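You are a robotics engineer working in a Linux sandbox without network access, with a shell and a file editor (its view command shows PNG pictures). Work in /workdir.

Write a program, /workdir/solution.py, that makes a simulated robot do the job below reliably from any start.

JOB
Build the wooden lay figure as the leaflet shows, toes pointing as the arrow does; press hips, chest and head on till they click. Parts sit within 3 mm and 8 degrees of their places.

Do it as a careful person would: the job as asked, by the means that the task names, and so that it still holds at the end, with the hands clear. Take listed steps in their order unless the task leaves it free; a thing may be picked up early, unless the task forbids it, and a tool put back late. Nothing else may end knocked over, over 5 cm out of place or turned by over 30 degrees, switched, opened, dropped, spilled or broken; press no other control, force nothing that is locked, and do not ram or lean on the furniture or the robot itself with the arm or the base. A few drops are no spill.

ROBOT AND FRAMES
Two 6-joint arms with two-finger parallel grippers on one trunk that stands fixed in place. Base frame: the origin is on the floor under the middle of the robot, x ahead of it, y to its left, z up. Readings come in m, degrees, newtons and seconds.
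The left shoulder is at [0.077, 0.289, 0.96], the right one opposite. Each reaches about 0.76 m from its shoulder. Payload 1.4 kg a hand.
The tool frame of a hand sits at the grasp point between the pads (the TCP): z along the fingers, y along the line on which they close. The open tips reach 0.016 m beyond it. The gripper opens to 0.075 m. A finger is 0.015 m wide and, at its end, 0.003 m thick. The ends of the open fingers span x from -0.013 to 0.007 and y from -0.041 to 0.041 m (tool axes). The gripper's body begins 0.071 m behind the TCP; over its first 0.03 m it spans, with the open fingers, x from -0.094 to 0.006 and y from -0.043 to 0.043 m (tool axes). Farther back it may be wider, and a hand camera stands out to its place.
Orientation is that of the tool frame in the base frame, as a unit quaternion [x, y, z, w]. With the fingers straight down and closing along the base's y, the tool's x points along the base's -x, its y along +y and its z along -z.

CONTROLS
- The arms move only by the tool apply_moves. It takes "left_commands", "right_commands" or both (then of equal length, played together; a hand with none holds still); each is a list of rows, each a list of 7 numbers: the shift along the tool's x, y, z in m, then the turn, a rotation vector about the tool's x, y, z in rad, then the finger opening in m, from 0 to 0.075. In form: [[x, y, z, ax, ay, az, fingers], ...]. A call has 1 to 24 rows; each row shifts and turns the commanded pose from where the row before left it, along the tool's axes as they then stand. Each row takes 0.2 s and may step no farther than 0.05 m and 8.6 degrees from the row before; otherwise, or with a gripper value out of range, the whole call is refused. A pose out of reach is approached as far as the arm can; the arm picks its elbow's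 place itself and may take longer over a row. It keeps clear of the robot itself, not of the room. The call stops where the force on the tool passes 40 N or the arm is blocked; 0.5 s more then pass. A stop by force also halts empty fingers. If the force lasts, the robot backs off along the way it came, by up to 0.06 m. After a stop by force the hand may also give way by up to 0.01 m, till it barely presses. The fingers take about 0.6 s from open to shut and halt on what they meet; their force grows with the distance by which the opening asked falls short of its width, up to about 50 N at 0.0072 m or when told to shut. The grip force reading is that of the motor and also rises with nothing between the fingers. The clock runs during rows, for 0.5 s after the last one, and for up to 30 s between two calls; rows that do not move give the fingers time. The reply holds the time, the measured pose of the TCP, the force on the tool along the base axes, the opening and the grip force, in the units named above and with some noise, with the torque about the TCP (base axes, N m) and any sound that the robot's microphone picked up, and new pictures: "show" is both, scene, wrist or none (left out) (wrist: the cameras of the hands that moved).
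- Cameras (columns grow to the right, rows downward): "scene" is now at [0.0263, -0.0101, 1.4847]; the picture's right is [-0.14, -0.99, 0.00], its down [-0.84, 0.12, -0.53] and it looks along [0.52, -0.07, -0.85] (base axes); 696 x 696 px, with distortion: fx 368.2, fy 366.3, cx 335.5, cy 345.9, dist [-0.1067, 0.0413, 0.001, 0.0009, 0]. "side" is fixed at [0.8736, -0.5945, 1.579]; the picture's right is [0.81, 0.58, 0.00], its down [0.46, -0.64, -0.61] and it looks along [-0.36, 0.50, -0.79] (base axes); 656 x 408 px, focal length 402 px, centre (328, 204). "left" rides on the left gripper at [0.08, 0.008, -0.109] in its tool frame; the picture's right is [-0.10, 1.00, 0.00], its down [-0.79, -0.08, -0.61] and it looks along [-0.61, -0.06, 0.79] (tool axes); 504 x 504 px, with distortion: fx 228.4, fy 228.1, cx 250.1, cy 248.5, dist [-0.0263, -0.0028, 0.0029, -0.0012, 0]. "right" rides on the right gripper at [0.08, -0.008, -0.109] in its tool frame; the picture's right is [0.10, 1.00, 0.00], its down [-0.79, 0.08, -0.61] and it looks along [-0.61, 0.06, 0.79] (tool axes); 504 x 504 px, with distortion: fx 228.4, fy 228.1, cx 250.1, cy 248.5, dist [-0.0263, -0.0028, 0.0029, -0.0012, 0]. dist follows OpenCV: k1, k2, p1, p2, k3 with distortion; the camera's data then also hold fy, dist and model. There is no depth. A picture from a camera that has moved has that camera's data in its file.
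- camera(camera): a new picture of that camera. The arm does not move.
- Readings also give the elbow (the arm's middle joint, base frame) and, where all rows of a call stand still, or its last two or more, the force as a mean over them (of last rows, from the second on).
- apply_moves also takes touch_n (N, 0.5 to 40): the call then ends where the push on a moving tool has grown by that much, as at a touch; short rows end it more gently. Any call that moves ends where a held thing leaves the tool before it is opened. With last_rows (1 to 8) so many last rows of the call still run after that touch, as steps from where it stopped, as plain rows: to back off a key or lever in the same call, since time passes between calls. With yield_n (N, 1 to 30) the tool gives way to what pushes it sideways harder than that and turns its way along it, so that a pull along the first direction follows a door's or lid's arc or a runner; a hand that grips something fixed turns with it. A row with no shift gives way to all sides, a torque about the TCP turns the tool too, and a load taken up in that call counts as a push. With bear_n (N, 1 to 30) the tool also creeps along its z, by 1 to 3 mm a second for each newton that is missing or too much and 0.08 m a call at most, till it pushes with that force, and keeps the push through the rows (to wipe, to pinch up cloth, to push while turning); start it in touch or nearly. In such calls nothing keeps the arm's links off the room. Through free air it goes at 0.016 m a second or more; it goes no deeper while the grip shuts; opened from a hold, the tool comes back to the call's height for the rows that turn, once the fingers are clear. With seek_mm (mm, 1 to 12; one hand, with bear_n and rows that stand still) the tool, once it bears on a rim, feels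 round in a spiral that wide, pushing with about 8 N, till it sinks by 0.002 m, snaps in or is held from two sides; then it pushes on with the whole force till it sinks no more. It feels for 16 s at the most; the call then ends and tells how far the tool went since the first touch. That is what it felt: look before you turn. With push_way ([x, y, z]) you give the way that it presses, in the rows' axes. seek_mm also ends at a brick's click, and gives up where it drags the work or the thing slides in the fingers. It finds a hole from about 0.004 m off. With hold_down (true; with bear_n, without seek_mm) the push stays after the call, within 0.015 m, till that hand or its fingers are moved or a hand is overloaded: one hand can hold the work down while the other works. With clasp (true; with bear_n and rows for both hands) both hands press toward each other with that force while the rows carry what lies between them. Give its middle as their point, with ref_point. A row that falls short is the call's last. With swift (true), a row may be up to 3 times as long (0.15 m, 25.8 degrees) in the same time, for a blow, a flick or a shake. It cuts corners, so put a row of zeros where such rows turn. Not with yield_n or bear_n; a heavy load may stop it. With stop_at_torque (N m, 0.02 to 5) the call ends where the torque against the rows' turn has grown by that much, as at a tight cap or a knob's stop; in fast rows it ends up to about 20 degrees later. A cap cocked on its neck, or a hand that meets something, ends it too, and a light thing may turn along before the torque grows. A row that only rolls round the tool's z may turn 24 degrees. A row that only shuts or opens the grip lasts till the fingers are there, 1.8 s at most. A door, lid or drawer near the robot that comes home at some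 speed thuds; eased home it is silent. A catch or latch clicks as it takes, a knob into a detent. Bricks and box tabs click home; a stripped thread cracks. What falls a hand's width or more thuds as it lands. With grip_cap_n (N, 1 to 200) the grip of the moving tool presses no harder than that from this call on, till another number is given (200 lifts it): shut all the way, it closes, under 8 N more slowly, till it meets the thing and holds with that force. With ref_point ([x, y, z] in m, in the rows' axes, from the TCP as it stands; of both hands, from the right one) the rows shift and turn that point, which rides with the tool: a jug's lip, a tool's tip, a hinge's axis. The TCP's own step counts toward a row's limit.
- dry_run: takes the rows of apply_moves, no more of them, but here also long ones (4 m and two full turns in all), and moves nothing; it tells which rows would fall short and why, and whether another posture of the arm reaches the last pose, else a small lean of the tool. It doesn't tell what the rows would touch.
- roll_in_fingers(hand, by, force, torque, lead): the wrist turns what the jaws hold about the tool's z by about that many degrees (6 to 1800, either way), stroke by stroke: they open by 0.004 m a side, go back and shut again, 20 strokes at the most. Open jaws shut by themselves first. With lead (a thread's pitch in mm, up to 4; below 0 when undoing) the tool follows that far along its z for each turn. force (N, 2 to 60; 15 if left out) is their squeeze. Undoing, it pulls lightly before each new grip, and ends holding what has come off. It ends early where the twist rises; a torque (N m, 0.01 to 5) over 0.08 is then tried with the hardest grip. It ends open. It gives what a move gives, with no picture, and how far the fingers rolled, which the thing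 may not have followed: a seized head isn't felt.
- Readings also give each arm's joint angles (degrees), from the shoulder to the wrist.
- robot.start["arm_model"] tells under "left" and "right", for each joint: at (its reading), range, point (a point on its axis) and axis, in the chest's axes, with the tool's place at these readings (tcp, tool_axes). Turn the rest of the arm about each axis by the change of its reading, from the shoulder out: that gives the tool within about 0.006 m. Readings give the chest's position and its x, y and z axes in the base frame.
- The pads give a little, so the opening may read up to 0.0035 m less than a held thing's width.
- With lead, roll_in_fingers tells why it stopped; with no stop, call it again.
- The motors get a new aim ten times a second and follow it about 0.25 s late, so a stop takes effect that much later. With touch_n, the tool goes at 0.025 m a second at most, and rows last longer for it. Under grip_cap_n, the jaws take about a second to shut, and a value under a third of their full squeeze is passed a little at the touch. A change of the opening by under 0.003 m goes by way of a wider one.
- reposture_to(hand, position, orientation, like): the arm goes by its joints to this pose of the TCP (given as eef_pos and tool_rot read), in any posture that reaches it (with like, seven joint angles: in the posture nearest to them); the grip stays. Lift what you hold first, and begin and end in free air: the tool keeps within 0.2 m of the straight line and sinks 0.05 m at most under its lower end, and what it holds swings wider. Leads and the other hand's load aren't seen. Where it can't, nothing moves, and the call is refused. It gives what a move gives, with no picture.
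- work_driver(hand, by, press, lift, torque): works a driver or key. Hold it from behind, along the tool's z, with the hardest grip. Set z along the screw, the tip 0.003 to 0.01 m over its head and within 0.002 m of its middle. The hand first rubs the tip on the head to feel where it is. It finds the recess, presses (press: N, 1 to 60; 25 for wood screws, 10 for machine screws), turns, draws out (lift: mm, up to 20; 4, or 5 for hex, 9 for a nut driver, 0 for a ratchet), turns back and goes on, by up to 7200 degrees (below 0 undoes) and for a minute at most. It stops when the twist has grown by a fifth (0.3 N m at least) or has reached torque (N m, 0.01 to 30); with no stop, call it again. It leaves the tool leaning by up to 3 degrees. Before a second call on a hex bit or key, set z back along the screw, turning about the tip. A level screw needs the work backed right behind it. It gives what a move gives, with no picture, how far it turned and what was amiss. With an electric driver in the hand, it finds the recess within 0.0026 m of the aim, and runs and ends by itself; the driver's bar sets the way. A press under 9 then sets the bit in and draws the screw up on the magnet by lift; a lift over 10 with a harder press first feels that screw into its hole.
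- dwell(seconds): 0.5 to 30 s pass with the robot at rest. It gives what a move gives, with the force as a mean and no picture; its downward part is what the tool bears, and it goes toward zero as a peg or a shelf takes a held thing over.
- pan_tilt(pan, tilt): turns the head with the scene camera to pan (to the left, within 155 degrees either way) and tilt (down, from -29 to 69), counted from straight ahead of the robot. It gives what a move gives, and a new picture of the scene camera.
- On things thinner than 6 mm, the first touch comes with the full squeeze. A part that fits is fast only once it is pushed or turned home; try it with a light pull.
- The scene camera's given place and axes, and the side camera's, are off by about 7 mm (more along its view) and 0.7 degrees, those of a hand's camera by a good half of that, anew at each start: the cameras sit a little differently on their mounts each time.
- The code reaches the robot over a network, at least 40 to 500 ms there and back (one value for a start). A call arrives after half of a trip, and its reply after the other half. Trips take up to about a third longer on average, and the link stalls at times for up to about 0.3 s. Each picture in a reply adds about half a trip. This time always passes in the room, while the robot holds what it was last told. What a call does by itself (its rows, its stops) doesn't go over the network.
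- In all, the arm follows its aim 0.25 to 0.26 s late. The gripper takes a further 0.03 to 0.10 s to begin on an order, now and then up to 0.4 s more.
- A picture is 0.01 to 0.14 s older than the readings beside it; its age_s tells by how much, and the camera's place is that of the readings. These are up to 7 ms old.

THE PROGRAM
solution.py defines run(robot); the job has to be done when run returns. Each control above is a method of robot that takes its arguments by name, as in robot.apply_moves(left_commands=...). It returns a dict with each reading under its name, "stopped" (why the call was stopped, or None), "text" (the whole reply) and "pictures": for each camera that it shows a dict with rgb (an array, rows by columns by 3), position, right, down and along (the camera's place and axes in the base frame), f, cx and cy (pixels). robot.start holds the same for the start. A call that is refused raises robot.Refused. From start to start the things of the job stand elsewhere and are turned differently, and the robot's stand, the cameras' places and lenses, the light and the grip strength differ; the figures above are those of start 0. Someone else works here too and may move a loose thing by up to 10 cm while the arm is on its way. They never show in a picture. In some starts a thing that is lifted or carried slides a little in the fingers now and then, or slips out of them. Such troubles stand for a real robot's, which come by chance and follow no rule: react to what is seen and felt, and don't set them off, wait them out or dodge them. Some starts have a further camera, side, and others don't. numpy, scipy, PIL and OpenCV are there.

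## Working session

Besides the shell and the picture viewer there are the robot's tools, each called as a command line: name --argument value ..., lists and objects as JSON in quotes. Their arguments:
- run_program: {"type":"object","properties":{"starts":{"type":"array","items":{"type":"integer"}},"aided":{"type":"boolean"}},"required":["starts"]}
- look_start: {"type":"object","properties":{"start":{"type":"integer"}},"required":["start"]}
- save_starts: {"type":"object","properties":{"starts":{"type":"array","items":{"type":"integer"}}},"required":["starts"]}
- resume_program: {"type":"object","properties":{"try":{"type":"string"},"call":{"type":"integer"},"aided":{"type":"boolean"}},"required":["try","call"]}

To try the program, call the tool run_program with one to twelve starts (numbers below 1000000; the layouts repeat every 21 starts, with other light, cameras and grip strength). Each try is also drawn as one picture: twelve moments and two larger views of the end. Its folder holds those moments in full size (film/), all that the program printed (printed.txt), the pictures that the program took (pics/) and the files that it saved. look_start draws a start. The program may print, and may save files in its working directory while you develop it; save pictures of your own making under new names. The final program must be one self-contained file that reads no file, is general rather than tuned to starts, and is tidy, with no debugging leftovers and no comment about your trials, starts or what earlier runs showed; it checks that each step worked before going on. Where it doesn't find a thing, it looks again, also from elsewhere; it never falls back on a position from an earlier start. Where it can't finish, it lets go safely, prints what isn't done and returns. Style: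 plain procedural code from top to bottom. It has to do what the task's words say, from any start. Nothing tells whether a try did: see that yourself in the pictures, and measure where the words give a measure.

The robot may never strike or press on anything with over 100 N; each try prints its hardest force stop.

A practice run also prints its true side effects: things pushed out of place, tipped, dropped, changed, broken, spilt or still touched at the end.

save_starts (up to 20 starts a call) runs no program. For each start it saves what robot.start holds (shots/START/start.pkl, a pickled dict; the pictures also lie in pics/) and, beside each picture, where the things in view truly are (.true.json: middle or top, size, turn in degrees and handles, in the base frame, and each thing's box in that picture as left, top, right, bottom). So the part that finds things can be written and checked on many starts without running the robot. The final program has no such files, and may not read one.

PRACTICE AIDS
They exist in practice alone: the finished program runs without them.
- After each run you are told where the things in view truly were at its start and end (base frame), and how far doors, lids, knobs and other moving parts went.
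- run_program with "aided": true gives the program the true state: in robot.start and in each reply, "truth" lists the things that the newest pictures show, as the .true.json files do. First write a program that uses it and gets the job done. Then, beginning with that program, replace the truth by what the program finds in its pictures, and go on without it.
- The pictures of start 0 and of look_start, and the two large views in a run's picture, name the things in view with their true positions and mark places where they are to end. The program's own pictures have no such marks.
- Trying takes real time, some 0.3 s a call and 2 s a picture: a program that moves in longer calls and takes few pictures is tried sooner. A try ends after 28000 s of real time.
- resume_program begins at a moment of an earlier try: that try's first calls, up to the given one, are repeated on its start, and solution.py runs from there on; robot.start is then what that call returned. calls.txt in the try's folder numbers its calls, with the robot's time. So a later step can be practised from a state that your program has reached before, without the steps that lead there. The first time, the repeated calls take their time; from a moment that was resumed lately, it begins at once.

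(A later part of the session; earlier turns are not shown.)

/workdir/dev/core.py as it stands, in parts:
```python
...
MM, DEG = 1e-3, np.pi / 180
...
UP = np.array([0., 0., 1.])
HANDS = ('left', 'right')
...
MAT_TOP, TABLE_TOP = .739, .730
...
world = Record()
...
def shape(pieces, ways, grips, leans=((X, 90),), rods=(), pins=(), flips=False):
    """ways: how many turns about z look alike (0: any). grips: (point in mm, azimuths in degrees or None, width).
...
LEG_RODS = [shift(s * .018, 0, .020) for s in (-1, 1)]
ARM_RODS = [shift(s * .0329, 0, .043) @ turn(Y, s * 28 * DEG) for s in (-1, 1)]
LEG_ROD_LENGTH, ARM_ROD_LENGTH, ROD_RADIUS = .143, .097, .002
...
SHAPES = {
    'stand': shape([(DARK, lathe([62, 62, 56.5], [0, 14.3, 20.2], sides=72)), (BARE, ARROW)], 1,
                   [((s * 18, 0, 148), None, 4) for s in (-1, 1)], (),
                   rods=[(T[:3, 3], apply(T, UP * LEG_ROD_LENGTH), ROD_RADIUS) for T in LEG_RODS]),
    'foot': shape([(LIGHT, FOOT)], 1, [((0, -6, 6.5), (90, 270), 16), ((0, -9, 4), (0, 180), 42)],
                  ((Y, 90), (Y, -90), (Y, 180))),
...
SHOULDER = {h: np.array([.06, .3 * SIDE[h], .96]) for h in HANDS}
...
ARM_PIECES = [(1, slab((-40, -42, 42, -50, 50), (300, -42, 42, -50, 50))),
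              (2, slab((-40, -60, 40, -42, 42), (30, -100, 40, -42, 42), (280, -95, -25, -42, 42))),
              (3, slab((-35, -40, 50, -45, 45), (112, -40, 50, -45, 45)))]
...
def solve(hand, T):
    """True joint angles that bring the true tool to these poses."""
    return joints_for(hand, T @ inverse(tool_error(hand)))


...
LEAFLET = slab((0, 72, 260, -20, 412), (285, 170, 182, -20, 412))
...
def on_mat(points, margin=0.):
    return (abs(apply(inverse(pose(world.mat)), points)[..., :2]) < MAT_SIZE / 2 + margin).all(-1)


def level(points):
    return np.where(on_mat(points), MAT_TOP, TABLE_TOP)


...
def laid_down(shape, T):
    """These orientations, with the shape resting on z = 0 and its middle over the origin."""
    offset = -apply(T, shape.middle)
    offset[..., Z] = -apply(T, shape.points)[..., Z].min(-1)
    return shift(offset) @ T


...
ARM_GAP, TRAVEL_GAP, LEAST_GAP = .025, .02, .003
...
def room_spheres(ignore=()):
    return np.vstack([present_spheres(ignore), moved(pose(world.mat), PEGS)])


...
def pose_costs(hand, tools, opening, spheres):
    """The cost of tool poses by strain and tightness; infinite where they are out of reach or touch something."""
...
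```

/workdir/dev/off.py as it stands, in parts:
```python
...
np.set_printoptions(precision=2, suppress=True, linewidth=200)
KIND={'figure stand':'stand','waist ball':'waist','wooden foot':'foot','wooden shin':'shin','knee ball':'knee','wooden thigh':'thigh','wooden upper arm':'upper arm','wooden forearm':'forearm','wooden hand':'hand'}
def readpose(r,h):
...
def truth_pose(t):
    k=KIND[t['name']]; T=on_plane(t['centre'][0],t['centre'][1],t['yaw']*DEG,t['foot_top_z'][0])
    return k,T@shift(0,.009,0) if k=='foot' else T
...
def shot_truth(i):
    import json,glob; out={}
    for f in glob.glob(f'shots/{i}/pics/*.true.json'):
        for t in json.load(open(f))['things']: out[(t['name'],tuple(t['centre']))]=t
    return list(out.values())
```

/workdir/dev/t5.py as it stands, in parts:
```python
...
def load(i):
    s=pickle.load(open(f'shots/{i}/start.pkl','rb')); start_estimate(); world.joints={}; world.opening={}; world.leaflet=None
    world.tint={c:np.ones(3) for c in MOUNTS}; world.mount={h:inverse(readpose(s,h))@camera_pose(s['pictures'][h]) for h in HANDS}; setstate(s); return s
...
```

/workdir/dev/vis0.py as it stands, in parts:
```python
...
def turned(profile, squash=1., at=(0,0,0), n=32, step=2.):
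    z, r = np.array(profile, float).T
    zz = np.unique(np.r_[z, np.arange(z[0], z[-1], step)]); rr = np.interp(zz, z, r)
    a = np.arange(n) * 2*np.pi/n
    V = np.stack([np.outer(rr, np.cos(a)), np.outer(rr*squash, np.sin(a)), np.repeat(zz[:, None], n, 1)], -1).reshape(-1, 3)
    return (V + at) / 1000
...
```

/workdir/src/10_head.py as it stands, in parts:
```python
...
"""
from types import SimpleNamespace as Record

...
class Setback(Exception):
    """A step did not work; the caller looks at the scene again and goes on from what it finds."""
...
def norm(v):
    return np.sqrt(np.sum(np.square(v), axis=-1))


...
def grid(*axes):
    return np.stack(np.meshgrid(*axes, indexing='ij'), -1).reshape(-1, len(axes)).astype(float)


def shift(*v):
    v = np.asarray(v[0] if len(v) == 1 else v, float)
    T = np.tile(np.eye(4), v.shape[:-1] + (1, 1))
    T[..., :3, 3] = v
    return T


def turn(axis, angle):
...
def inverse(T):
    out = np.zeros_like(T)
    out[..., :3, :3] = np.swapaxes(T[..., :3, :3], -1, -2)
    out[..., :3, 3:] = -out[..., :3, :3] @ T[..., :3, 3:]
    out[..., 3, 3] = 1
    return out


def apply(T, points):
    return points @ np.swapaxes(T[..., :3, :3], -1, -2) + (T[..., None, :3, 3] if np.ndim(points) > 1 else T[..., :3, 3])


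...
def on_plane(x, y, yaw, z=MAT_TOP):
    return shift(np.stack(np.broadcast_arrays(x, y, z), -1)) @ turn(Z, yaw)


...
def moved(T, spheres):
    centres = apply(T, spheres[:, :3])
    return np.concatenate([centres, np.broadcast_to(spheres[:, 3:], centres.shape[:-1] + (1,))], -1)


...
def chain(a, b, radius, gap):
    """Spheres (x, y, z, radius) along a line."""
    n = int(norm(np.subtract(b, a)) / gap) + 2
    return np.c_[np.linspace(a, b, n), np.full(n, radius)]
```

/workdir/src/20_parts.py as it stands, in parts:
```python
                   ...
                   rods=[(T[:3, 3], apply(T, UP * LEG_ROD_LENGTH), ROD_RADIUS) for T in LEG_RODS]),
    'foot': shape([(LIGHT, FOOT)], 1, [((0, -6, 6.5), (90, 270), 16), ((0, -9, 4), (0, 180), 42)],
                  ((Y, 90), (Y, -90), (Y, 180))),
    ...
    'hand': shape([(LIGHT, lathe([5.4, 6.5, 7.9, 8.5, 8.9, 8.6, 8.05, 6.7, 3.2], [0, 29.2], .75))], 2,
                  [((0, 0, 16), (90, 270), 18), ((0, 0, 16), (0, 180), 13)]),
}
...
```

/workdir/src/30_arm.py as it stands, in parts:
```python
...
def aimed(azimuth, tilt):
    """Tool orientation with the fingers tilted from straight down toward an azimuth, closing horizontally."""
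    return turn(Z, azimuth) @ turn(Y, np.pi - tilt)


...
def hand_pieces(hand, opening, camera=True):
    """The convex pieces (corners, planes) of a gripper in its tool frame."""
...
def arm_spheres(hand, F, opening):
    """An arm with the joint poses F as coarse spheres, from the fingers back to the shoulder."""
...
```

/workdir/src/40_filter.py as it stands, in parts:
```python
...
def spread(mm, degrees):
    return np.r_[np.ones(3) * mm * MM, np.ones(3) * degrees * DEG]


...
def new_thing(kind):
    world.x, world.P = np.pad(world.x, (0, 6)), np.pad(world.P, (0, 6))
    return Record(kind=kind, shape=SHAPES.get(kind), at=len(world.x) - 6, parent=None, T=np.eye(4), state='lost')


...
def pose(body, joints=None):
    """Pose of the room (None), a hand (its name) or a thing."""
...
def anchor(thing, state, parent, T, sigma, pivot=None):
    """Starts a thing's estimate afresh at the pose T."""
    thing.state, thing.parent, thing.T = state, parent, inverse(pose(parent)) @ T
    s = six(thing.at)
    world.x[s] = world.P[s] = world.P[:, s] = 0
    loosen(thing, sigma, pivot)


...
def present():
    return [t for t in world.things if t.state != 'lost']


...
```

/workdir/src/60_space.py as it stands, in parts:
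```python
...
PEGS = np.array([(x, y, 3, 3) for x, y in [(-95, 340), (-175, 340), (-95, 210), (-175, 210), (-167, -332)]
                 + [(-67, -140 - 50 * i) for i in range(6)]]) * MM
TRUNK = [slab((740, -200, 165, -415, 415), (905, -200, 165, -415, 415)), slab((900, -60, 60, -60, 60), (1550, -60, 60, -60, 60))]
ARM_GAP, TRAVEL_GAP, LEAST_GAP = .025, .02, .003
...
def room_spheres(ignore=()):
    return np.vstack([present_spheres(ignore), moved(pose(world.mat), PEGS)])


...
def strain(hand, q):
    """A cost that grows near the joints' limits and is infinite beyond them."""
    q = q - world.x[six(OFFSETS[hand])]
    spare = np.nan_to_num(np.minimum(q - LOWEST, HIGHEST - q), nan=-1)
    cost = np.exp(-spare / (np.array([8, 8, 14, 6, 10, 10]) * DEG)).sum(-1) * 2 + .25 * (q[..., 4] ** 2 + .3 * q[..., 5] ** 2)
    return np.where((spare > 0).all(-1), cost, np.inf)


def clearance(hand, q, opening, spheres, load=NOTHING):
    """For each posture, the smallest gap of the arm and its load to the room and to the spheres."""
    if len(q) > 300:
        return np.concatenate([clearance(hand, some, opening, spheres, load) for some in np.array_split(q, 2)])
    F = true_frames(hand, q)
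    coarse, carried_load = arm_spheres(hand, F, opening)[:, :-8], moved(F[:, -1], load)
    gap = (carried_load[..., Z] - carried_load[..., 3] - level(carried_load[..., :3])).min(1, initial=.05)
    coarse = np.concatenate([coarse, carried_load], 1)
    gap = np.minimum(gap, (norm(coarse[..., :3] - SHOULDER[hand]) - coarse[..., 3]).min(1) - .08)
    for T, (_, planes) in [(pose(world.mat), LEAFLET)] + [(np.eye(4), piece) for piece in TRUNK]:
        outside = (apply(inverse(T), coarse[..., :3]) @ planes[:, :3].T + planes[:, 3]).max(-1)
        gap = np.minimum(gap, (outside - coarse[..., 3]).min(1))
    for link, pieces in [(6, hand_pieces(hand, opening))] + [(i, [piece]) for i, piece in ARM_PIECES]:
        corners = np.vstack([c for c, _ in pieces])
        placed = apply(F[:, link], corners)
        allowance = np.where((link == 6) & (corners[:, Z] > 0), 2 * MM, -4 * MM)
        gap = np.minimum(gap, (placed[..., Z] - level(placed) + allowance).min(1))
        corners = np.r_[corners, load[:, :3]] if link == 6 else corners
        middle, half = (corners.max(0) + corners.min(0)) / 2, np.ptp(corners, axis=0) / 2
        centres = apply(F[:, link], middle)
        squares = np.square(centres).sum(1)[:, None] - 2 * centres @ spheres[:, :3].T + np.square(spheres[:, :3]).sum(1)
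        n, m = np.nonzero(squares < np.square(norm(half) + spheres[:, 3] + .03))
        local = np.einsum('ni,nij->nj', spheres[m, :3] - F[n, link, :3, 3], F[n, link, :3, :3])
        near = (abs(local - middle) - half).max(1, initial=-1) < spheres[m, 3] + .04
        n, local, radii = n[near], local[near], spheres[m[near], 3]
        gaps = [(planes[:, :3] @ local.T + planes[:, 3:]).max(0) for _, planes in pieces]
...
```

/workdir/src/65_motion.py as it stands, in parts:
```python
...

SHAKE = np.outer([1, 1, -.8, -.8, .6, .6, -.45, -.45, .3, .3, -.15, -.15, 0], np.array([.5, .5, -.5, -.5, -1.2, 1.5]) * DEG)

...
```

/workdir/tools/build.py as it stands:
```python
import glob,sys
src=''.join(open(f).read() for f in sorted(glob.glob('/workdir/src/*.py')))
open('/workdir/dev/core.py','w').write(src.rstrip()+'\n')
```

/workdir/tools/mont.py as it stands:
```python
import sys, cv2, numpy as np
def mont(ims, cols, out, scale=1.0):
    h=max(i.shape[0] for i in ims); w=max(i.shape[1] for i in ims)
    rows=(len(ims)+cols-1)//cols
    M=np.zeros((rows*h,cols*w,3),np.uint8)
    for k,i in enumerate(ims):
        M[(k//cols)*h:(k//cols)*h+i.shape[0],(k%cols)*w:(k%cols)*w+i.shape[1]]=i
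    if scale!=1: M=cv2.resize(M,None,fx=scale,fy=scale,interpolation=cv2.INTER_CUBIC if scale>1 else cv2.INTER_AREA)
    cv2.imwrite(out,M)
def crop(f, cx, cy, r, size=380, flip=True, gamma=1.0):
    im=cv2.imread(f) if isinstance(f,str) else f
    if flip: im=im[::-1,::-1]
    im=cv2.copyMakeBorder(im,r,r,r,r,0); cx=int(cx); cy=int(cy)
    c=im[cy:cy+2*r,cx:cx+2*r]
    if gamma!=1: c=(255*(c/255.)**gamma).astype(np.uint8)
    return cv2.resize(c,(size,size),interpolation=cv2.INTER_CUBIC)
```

```bash
cd /workdir && sed -i 's/np.array(\[.5, .5, -.5, -.5, -1.2, 1.5\])/np.array([.5, .5, -.5, -.7, 1.2, 1.5])/' src/65_motion.py && cat > src/70_plan.py <<'EOF'


# ---------------------------------------------------------------------------------------------------- planning grips

PADS = ((0, 0, .007), 0.), ((.002, 0, .0125), .7)
TILTS = np.r_[np.arange(-180, 180, 15), 8, 22, 38, 49, 55] * DEG
SPARE, APPROACH, HOVER, ENGAGED = .02, .055, .025, .012
REGRIP_COST = 5


def leaflet_steps():
    """What goes where, in the leaflet's order. length is how far the rod or pin stands out beyond the seat."""
    def step(kind, base, seat, length, press=False):
        return Record(kind=kind, base=next(t for t in world.things if t.kind == base), seat=seat, length=length,
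                      press=press, thing=None)
    legs = [step(kind, 'stand', rod @ shift(0, 0, z), LEG_ROD_LENGTH - z)
            for kind, z in (('foot', 0), ('shin', .013), ('knee', .0622), ('thigh', .0762)) for rod in LEG_RODS]
    trunk = [step('hips', 'stand', shift(0, 0, .150), .013, True), step('waist', 'hips', shift(0, 0, .030), .026),
             step('chest', 'hips', shift(0, 0, .0437), .0123, True), step('head', 'chest', shift(0, 0, .0533), .011, True)]
    arms = [step(kind, 'chest', rod @ shift(0, 0, z), ARM_ROD_LENGTH - z)
            for kind, z in (('upper arm', .009), ('forearm', .051), ('hand', .086)) for rod in ARM_RODS]
    return legs + trunk + arms


def alike(shape):
    """The turns that leave a shape as it is."""
    turns = turn(Z, np.linspace(0, 2 * np.pi, shape.ways or 24, endpoint=False))
    return np.r_[turns, turns @ shift(0, 0, shape.height) @ turn(X, np.pi)] if shape.flips else turns


def grips_of(shape):
    """For each place to grip a shape: its width, the tool poses in the shape's frame and their costs."""
    grips = []
    for point, azimuths, width in shape.grips:
        azimuth, tilt = grid(np.array(azimuths or (range(0, 360 // shape.ways, 15) if shape.ways else [0])) * DEG, TILTS).T
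        tools = np.concatenate([shift(np.array(point) * MM) @ aimed(azimuth, tilt) @ shift(-np.array(pad)) for pad, _ in PADS])
        grips.append(Record(width=width * MM, tools=tools, cost=np.repeat([cost for _, cost in PADS], len(tilt))))
    return grips


def worst_costs(hand, stations, opening, spheres):
    """The highest cost met at a series of stations, each an array of tool poses."""
    cost = np.zeros(stations[0].shape[:-2])
    for tools in stations:
        ok = np.isfinite(cost)
        cost[ok] = np.maximum(cost[ok], pose_costs(hand, tools[ok], opening, spheres))
    return cost


def pick_costs(hand, thing, T, tools, width):
    """The costs of taking up, or of putting down, a thing that rests at T with these tool poses."""
    spheres = np.vstack([room_spheres([thing]), moved(T, thing.shape.spheres) - [0, 0, 0, LEAST_GAP]])
    stations = [tools, tools @ shift(0, 0, -APPROACH), tools @ shift(0, 0, -APPROACH / 2), shift(UP * .03) @ tools]
    return worst_costs(hand, stations, width + SPARE, spheres)


def thread_costs(hand, thing, step, tools, width):
    """The costs of threading a thing held with these tool poses, and how far above its seat it has to be let go."""
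    seat, spheres, opening = pose(step.base) @ step.seat, room_spheres([thing]), width + SPARE / 2
    engaged = 0 if step.press else max(step.length - ENGAGED, 0)
    heights = np.linspace(step.length + HOVER, engaged, 4)
    cost = worst_costs(hand, [seat @ shift(0, 0, z) @ tools for z in heights], opening, spheres)
    drop, going = np.full(cost.shape, engaged, float), np.isfinite(cost)
    for z in np.array([100, 80, 60, 45, 35, 25, 15, 8, 2]) * MM:
        if z < engaged:
            going[going] = pose_costs(hand, seat @ shift(0, 0, z) @ tools[going], opening, spheres) < cost[going] + 2
            drop[going] = z
    ok = np.isfinite(cost)
    freed = seat @ shift(drop[ok, None] * UP) @ tools[ok]
    cost[ok] = np.maximum(cost[ok], worst_costs(hand, [freed @ shift(0, 0, -z) for z in (.02, .04)], opening, spheres))
    lean = np.arccos(np.clip(-(seat @ tools)[..., Z, Z], -1, 1))
    return cost + drop / .02 + step.press * (lean / (25 * DEG)) ** 2, drop


def free_spots(ignore, radius, count):
    """Places on the mat with room round them, spread over where the hands work best."""
    spots = grid(np.arange(.32, .6, .02), np.arange(-.4, .41, .02), [MAT_TOP])
    spheres = np.vstack([room_spheres(ignore), moved(pose(world.mat), chain((.09, 0, 0), (.09, .4, 0), .04, .02))])
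    room = (norm(spots[:, None, :2] - spheres[:, :2]) - spheres[:, 3]).min(1) - radius
    wishes = [(.43, -.17), (.43, .17), (.44, -.3), (.44, .3), (.54, -.12), (.54, .12)][:count]
    cost = np.where(on_mat(spots, -radius - .025) & (room > .012), .3 * np.exp(-room / .025), np.inf)
    return [spots[(cost + norm(spots[:, :2] - wish)).argmin()] for wish in wishes if np.isfinite(cost.min())]


def best_move(ways, takes, puts):
    """The cheapest of the hands and grips, given the costs of taking and of putting for each of them."""
    best = Record(cost=np.inf)
    for (hand, grip), take, put in zip(ways, takes, puts):
        cost = take.min(0) + put.min(0) + grip.cost
        k = cost.argmin()
        if cost[k] < best.cost:
            best = Record(cost=cost[k], hand=hand, width=grip.width, tool=grip.turned[take[:, k].argmin(), k], rest=None)
    return best


def plan_move(thing, put_costs):
    """How to take a thing to its goal, if need be by way of a rest from which it can be gripped better."""
    grips = grips_of(thing.shape)
    for grip in grips:
        grip.turned = alike(thing.shape)[:, None] @ grip.tools
    ways = [(hand, grip) for hand in HANDS for grip in grips]
    takes = [pick_costs(hand, thing, pose(thing), pose(thing) @ g.turned, g.width) + shunned(thing, hand, g.turned)
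             for hand, g in ways]
    puts = [put_costs(hand, g.turned, g.width) for hand, g in ways]
    best = best_move(ways, takes, puts)
    upright = turn(Z, np.arange(0, 360 // thing.shape.ways, 30) * DEG if thing.shape.ways else np.zeros(1))
    for orientations in upright, turn(Z, np.arange(0, 360, 45) * DEG) @ turn(X, np.pi / 2):
        if best.cost < REGRIP_COST + 3 or thing.kind == 'stand' or (orientations is not upright and np.isfinite(best.cost)):
            break
        for spot in free_spots([thing], .02, 6 if orientations is upright else 3):
            for rest in shift(spot) @ laid_down(thing.shape, orientations):
                rests = [pick_costs(hand, thing, rest, rest @ g.turned, g.width) for hand, g in ways]
                first = best_move(ways, takes, rests)
                first.cost = (first.cost + best_move(ways, rests, puts).cost) / 2 + REGRIP_COST
                if first.cost < best.cost:
                    best, first.rest = first, rest
    return best


def shunned(thing, hand, tools):
    """A cost for grips like those that have failed on this thing."""
    cost = np.zeros(tools.shape[:-2])
    for failed_hand, failed in thing.failed_grips:
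        cost += 3 * (failed_hand == hand) * np.exp(-norm((pose(thing) @ tools - failed)[..., :3, Z]) / .4)
    return cost


def plan_step(steps):
    """The best next move for the open steps of one kind; with two alike, the other is kept in mind."""
    things = [t for t in world.things if t.kind == steps[0].kind and t.state == 'loose']
    moves = [[plan_move(t, lambda hand, tools, width: thread_costs(hand, t, step, tools, width)[0]) for step in steps]
             for t in things]
    costs = np.minimum([[move.cost for move in row] for row in moves], 100)
    pairs = costs[::-1, ::-1] if costs.shape == (2, 2) else 0
    i, j = np.unravel_index((1.01 * costs + pairs).argmin(), costs.shape)
    if not np.isfinite(moves[i][j].cost):
        raise Setback(f'no grip takes the {steps[0].kind} to its place')
    return things[i], steps[j], moves[i][j]
EOF
sed -i "s/T=np.eye(4), state='lost')/T=np.eye(4), state='lost',\n                  failed_grips=[])/" src/40_filter.py
python tools/build.py && cat > dev/t13.py <<'EOF'
from off import *
from t5 import load
M=pickle.load(open('dev/mats.pkl','rb'))
def scene(i):
    s=load(i); anchor(world.mat,'fixed',None,M[i],spread(1,1))
    for t0 in shot_truth(i):
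        if t0['name'] not in KIND: continue
        k,T=truth_pose(t0); c=[t for t in world.things if t.kind==k and t.state=='lost']
        if t0['tilt']>20: T=shift(T[0,3],T[1,3],MAT_TOP)@laid_down(SHAPES[k],turn(Z,t0['yaw']*DEG)@turn(X if k!='foot' else Y,np.pi/2))
        if c: anchor(c[0],'loose',None,T,spread([.4,.4,.1],[.1,.1,.5]))
def tilt(T): return int(round(np.degrees(np.arccos(np.clip(-T[2,2],-1,1)))))
if __name__=='__main__':
  for i in map(int,sys.argv[1:]):
    scene(i); t0=time.time(); st=world.things[0]; anchor(st,'loose',None,on_plane(.43,0,-90*DEG),spread(1,1)); steps=leaflet_steps(); out=[]
    for t in present()[1:]:
        if norm(pose(t)[:2,3]-[.43,0])<.08: anchor(t,'loose',None,shift(free_spots([t],.02,1)[0]),spread(1,1))
    while any(s.thing is None for s in steps):
        kind=next(s for s in steps if s.thing is None).kind; S=[s for s in steps if s.kind==kind and s.thing is None]
        try:
            if not [t for t in world.things if t.kind==kind and t.state=='loose']: raise Setback('none')
            t,s,m=plan_step(S); d=thread_costs(m.hand,t,s,alike(t.shape)@m.tool,m.width); out.append(f'{kind[:5]}:{m.hand[0]} c{m.cost:.1f} t{tilt(pose(t)@m.tool)}'+(' REST' if m.rest is not None else f' d{d[1][d[0].argmin()]*1e3:.0f}'))
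        except Setback as e: s=S[0]; t=next(t for t in world.things if t.kind==kind and t.state!='mounted'); out.append(f'{kind}:FAIL{np.round(pose(t)[:2,3],2)}' if t.state=='loose' else '-')
        anchor(t,'mounted',s.base,pose(s.base)@s.seat,spread(1,1)); s.thing=t
    print(i,f'{time.time()-t0:.0f}s',' | '.join(out))
EOF
python dev/t13.py 0 1 2 3
```

```text
0 35s foot:r c8.0 t15 d100 | foot:FAIL[ 0.63 -0.24] | shin:r c1.0 t55 d2 | shin:l c1.0 t45 d2 | knee:r c2.7 t22 d2 | knee:r c3.3 t49 d2 | thigh:l c0.7 t22 d2 | thigh:r c0.7 t49 d2 | - | waist:r c2.9 t22 d2 | - | - | upper:r c1.1 t22 d2 | upper:l c1.2 t55 d2 | forea:l c1.2 t45 d2 | forea:r c1.3 t49 d2 | hand:r c4.8 t55 d0 | hand:FAIL[ 0.73 -0.27]
1 29s foot:l c6.3 t45 d35 | foot:l c9.1 t0 REST | shin:l c0.8 t45 d2 | shin:r c1.0 t55 d2 | knee:l c1.9 t45 d2 | knee:r c2.8 t22 d2 | thigh:l c0.6 t30 d2 | thigh:l c0.9 t30 d2 | - | waist:r c3.0 t22 d2 | - | - | upper:l c1.0 t38 d2 | upper:r c1.2 t55 d2 | forea:l c1.2 t38 d2 | forea:r c1.2 t38 d2 | hand:r c1.7 t45 d0 | hand:l c2.9 t45 d0
2 30s foot:r c4.8 t45 d35 | foot:FAIL[0.54 0.41] | shin:r c0.8 t45 d2 | shin:l c0.9 t45 d2 | knee:l c2.9 t38 d2 | knee:l c3.1 t49 d2 | thigh:l c0.6 t30 d2 | thigh:l c0.8 t22 d2 | - | waist:r c3.0 t22 d2 | - | - | upper:r c1.0 t30 d2 | upper:l c1.0 t45 d2 | forea:r c1.2 t38 d2 | forea:l c1.3 t55 d2 | hand:r c1.5 t22 d0 | hand:r c6.4 t0 REST
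3 51s foot:r c7.9 t15 d100 | foot:l c9.1 t0 REST | shin:r c1.4 t55 d2 | shin:FAIL[0.64 0.03] | knee:l c2.7 t22 d2 | knee:FAIL[0.62 0.19] | thigh:l c0.6 t30 d2 | thigh:l c1.0 t22 d2 | - | waist:r c3.0 t22 d2 | - | - | upper:l c0.9 t38 d2 | upper:r c0.9 t30 d2 | forea:r c1.7 t55 d2 | forearm:FAIL[0.61 0.07] | hand:l c1.1 t49 d0 | hand:r c1.1 t38 d0
```

```bash
cd /workdir && python - <<'EOF'
from PIL import Image
import sys; sys.path.insert(0,'tools')
import cv2
from mont import mont
mont([cv2.imread(f'shots/{i}/pics/000_scene.png')[150:480,100:620] for i in (2,3,8,16)],2,'view/a.png',1.6)
EOF
```

```text
(no output)
```

View /workdir/view/a.png

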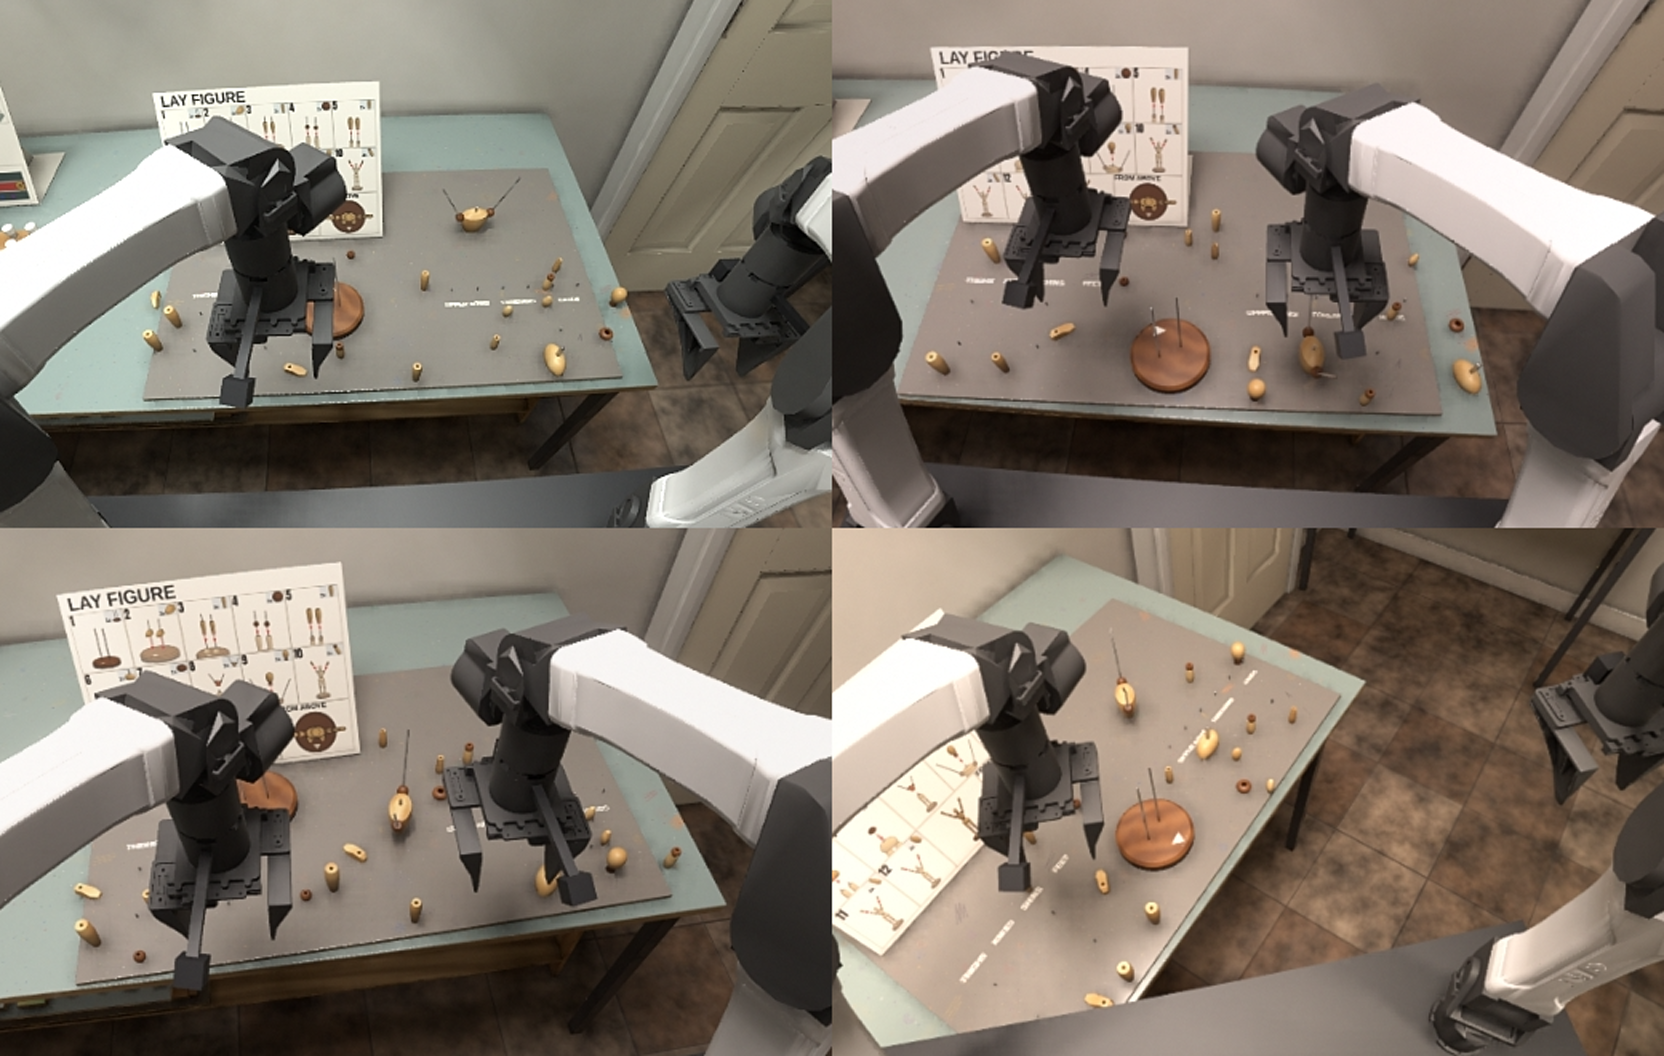

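```bash
cd /workdir && python - <<'EOF'
p='src/60_space.py'; s=open(p).read()
s=s.replace('''TRUNK = [''','''LEAFLET_RIM = np.vstack([chain(LEAFLET[0][a], LEAFLET[0][b], .006, .012) for a, b in ((0, 4), (4, 5), (5, 1))])
TRUNK = [''')
s=s.replace("moved(pose(world.mat), PEGS)])","moved(pose(world.mat), np.r_[PEGS, LEAFLET_RIM])])")
a=s.index("    coarse, carried_load"); b=s.index("        corners = np.r_[corners, load")
s=s[:a]+'''    cargo = moved(F[:, -1], load)
    coarse = np.concatenate([arm_spheres(hand, F, opening)[:, :-8], cargo], 1)
    gap = (norm(coarse[..., :3] - SHOULDER[hand]) - coarse[..., 3]).min(1) - .08
    for piece in TRUNK:
        gap = np.minimum(gap, (outside(piece, coarse[..., :3]) - coarse[..., 3]).min(1))
    gap = np.minimum(gap, (table_gap(cargo[..., :3]) - cargo[..., 3]).min(1, initial=.05))
    for link, pieces in [(6, hand_pieces(hand, opening))] + [(i, [piece]) for i, piece in ARM_PIECES]:
        corners = np.vstack([c for c, _ in pieces])
        allowance = np.where((link == 6) & (corners[:, Z] > 0), 2 * MM, -4 * MM)
        gap = np.minimum(gap, (table_gap(apply(F[:, link], corners)) + allowance).min(1))
'''+s[b:]
s=s.replace('''def clearance(''','''def outside(piece, points):
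    planes = piece[1].astype(np.float32)
    return (planes[:, :3] @ points.reshape(-1, 3).T.astype(np.float32) + planes[:, 3:]).max(0).reshape(points.shape[:-1])


def table_gap(points):
    """How far points lie from the table, the mat and the leaflet."""
    return np.minimum(points[..., Z] - level(points), outside(LEAFLET, apply(inverse(pose(world.mat)), points)))


def clearance(''')
open(p,'w').write(s)

p='src/20_parts.py'; s=open(p).read()
s=s.replace("[((0, -6, 6.5), (90, 270), 16), ((0, -9, 4), (0, 180), 42)]","[((0, -6, 7), (90, 270), 16)]")
s=s.replace("[((0, 0, 16), (90, 270), 18), ((0, 0, 16), (0, 180), 13)]","[((0, 0, 16), None, 16)]")
open(p,'w').write(s)

p='src/70_plan.py'; s=open(p).read()
a=s.index("def grips_of"); b=s.index("def pick_costs")
s=s[:a]+'''def grips_of(thing):
    """For each place to grip a thing: tool poses in its frame, by symmetry and tilt, and their costs.
    A foot may also be taken askew, as the closing fingers turn it straight."""
    grips = []
    for point, azimuths, width in thing.shape.grips:
        azimuths = azimuths or (range(0, 360 // thing.shape.ways, 15) if thing.shape.ways else [0])
        azimuth, tilt, pad = grid(np.array(azimuths) * DEG, TILTS, [0, 1]).T
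        at, tools = shift(np.array(point) * MM), aimed(azimuth, tilt) @ shift(-PADS[pad.astype(int)])
        holds = alike(thing.shape)[:, None] @ at @ tools
        for askew in (0, 20, 35, 50) if thing.kind == 'foot' and pose(thing)[Z, Z] > .9 else (0,):
            takes = at @ turn(Z, np.array([[askew], [-askew]]) * DEG) @ tools if askew else holds
            grips.append(Record(width=width * MM, opening=width * MM + SPARE + .4 * askew * MM, takes=takes, holds=holds,
                                cost=.7 * pad + (askew / 30) ** 2))
    return grips


def worst_costs(hand, stations, opening, spheres):
    """The highest cost, by strain and tightness, met at a series of stations, each an array of tool poses.
    It is infinite where one is out of reach or touches something."""
    postures = np.zeros((len(stations),) + stations[0].shape[:-2] + (6,))
    strains, tightness = np.zeros((2,) + postures.shape[1:-1])
    for q, tools in zip(postures, stations):
        ok = np.isfinite(strains)
        q[ok] = solve(hand, tools[ok])
        strains[ok] = np.maximum(strains[ok], strain(hand, q[ok]))
    for q in postures:
        ok = np.isfinite(strains + tightness)
        if ok.any():
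            gap = clearance(hand, q[ok], opening, spheres)
            tightness[ok] = np.maximum(tightness[ok], np.where(gap > LEAST_GAP, 2 * np.exp((LEAST_GAP - gap) / .005), np.inf))
    return strains + tightness


'''+s[b:]
s=s.replace("PADS = ((0, 0, .007), 0.), ((.002, 0, .0125), .7)","PADS = np.array([(0, 0, 7), (2, 0, 12.5)]) * MM")
s=s.replace("def pick_costs(hand, thing, T, tools, width):","def pick_costs(hand, thing, T, tools, opening):")
s=s.replace('''    stations = [tools, tools @ shift(0, 0, -APPROACH), tools @ shift(0, 0, -APPROACH / 2), shift(UP * .03) @ tools]
    return worst_costs(hand, stations, width + SPARE, spheres)''','''    tools = T @ tools
    stations = [tools, tools @ shift(0, 0, -APPROACH), tools @ shift(0, 0, -APPROACH / 2), shift(UP * .03) @ tools]
    return worst_costs(hand, stations, opening, spheres)''')
s=s.replace("pose_costs(hand, seat @ shift(0, 0, z) @ tools[going], opening, spheres) < cost[going] + 2","worst_costs(hand, [seat @ shift(0, 0, z) @ tools[going]], opening, spheres) < cost[going] + 2")
a=s.index("def best_move"); b=s.index("def shunned")
s=s[:a]+'''def best_move(ways, takes, puts):
    """The cheapest of the hands and grips, given the costs of taking and of putting for each of them."""
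    best = Record(cost=np.inf)
    for (hand, grip), take, put in zip(ways, takes, puts):
        cost = take.min(0) + put + grip.cost
        k = cost.argmin()
        if cost[k] < best.cost:
            i = take[:, k].argmin()
            best = Record(cost=cost[k], hand=hand, width=grip.width, opening=grip.opening, take=grip.takes[i, k],
                          hold=grip.holds[i % len(grip.holds), k], rest=None)
    return best


def plan_move(thing, put_costs):
    """How to take a thing to its goal, if need be by way of a rest from which it can be gripped better."""
    ways = [(hand, grip) for grip in grips_of(thing) for hand in HANDS]
    takes = [pick_costs(hand, thing, pose(thing), g.takes, g.opening) + shunned(thing, hand, g.takes) for hand, g in ways]
    puts = [put_costs(hand, g) for hand, g in ways]
    best = best_move(ways, takes, puts)
    upright = turn(Z, np.arange(0, 360 // thing.shape.ways, 30) * DEG if thing.shape.ways else np.zeros(1))
    for orientations in upright, turn(Z, np.arange(0, 360, 45) * DEG) @ turn(X, np.pi / 2):
        if best.cost < REGRIP_COST + 3 or thing.kind == 'stand' or (orientations is not upright and np.isfinite(best.cost)):
            break
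        for spot in free_spots([thing], .02, 4):
            rests = shift(spot) @ laid_down(thing.shape, orientations)
            costs = {(hand, g.width): [pick_costs(hand, thing, rest, g.holds, g.opening) for rest in rests]
                     for hand, g in ways if g.takes is g.holds}
            for i, rest in enumerate(rests):
                there = [costs[hand, g.width][i] for hand, g in ways]
                first = best_move(ways, takes, [cost.min(0) for cost in there])
                first.cost = (first.cost + best_move(ways, there, puts).cost) / 2 + REGRIP_COST
                if first.cost < best.cost:
                    best, first.rest = first, rest
    return best


'''+s[b:]
s=s.replace('''    moves = [[plan_move(t, lambda hand, tools, width: thread_costs(hand, t, step, tools, width)[0]) for step in steps]
             for t in things]
''','''    known = {}

    def put_costs(j, hand, grip):
        if (j, hand, grip.width) not in known:
            known[j, hand, grip.width] = thread_costs(hand, things[0], steps[j], grip.holds, grip.width)[0].min(0)
        return known[j, hand, grip.width]
    moves = [[plan_move(t, partial(put_costs, j)) for j in range(len(steps))] for t in things]
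''')
open(p,'w').write(s)
p='src/10_head.py'; s=open(p).read()
s=s.replace("from types import","from functools import partial\nfrom types import")
open(p,'w').write(s)
EOF
sed -i 's/m\.tool/m.hold/g' dev/t13.py; python tools/build.py && (python dev/t13.py 0 1 2 3 4 5 6 7 8 9 > /tmp/a.txt & python dev/t13.py 10 11 12 13 14 15 16 17 18 19 > /tmp/b.txt; wait); cat /tmp/a.txt /tmp/b.txt | python -c "
import sys,re
for l in sys.stdin:
    a=l.strip().split(' | '); print(' '.join(a[0].split()[:2]), [x for x in a if 'FAIL' in x or 'REST' in x or (re.search(r' c([\d.]+)',x) and float(re.search(r' c([\d.]+)',x).group(1))>5)])"
```

```text
0 29s ['hand:r c7.3 t55 REST']
1 23s ['1 23s foot:l c6.7 t45 d35', 'foot:l c7.8 t49 d25']
2 28s ['foot:FAIL[0.54 0.41]']
3 66s ['foot:r c7.0 t49 d25', 'knee:FAIL[0.62 0.19]', 'forearm:FAIL[0.61 0.07]']
4 18s []
5 18s []
6 33s ['forea:r c6.0 t15 REST', 'hand:r c6.5 t45 REST']
7 46s ['knee:FAIL[0.49 0.47]', 'thigh:FAIL[0.59 0.19]']
8 40s ['foot:l c7.3 t49 d25', 'upper:r c5.9 t15 REST', 'forearm:FAIL[ 0.76 -0.12]', 'hand:r c6.4 t8 REST']
9 21s ['foot:l c9.9 t0 REST', 'hand:r c6.5 t8 REST']
10 29s ['forea:r c6.0 t0 REST', 'hand:r c6.5 t49 REST']
11 36s ['11 36s foot:r c5.7 t49 d25', 'foot:l c9.0 t0 REST', 'upper:r c6.0 t55 REST', 'hand:r c6.3 t0 REST']
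12 40s ['foot:l c7.6 t49 d25', 'hand:r c6.4 t8 REST']
13 38s ['foot:l c6.3 t49 d25', 'forea:r c6.3 t55 REST', 'hand:r c6.5 t49 REST']
14 23s ['foot:r c6.2 t45 d35', 'upper:r c5.9 t8 REST']
15 29s ['foot:l c6.5 t49 d25', 'forea:r c6.1 t49 REST', 'hand:r c6.6 t49 REST']
16 47s ['16 47s foot:l c8.9 t0 REST', 'foot:FAIL[0.19 0.11]', 'upper arm:FAIL[ 0.77 -0.11]']
17 30s ['foot:r c7.1 t49 d25', 'forea:r c6.0 t8 REST', 'hand:r c6.5 t8 REST']
18 24s ['hand:r c6.6 t45 REST']
19 17s ['foot:l c5.8 t49 d25']
```

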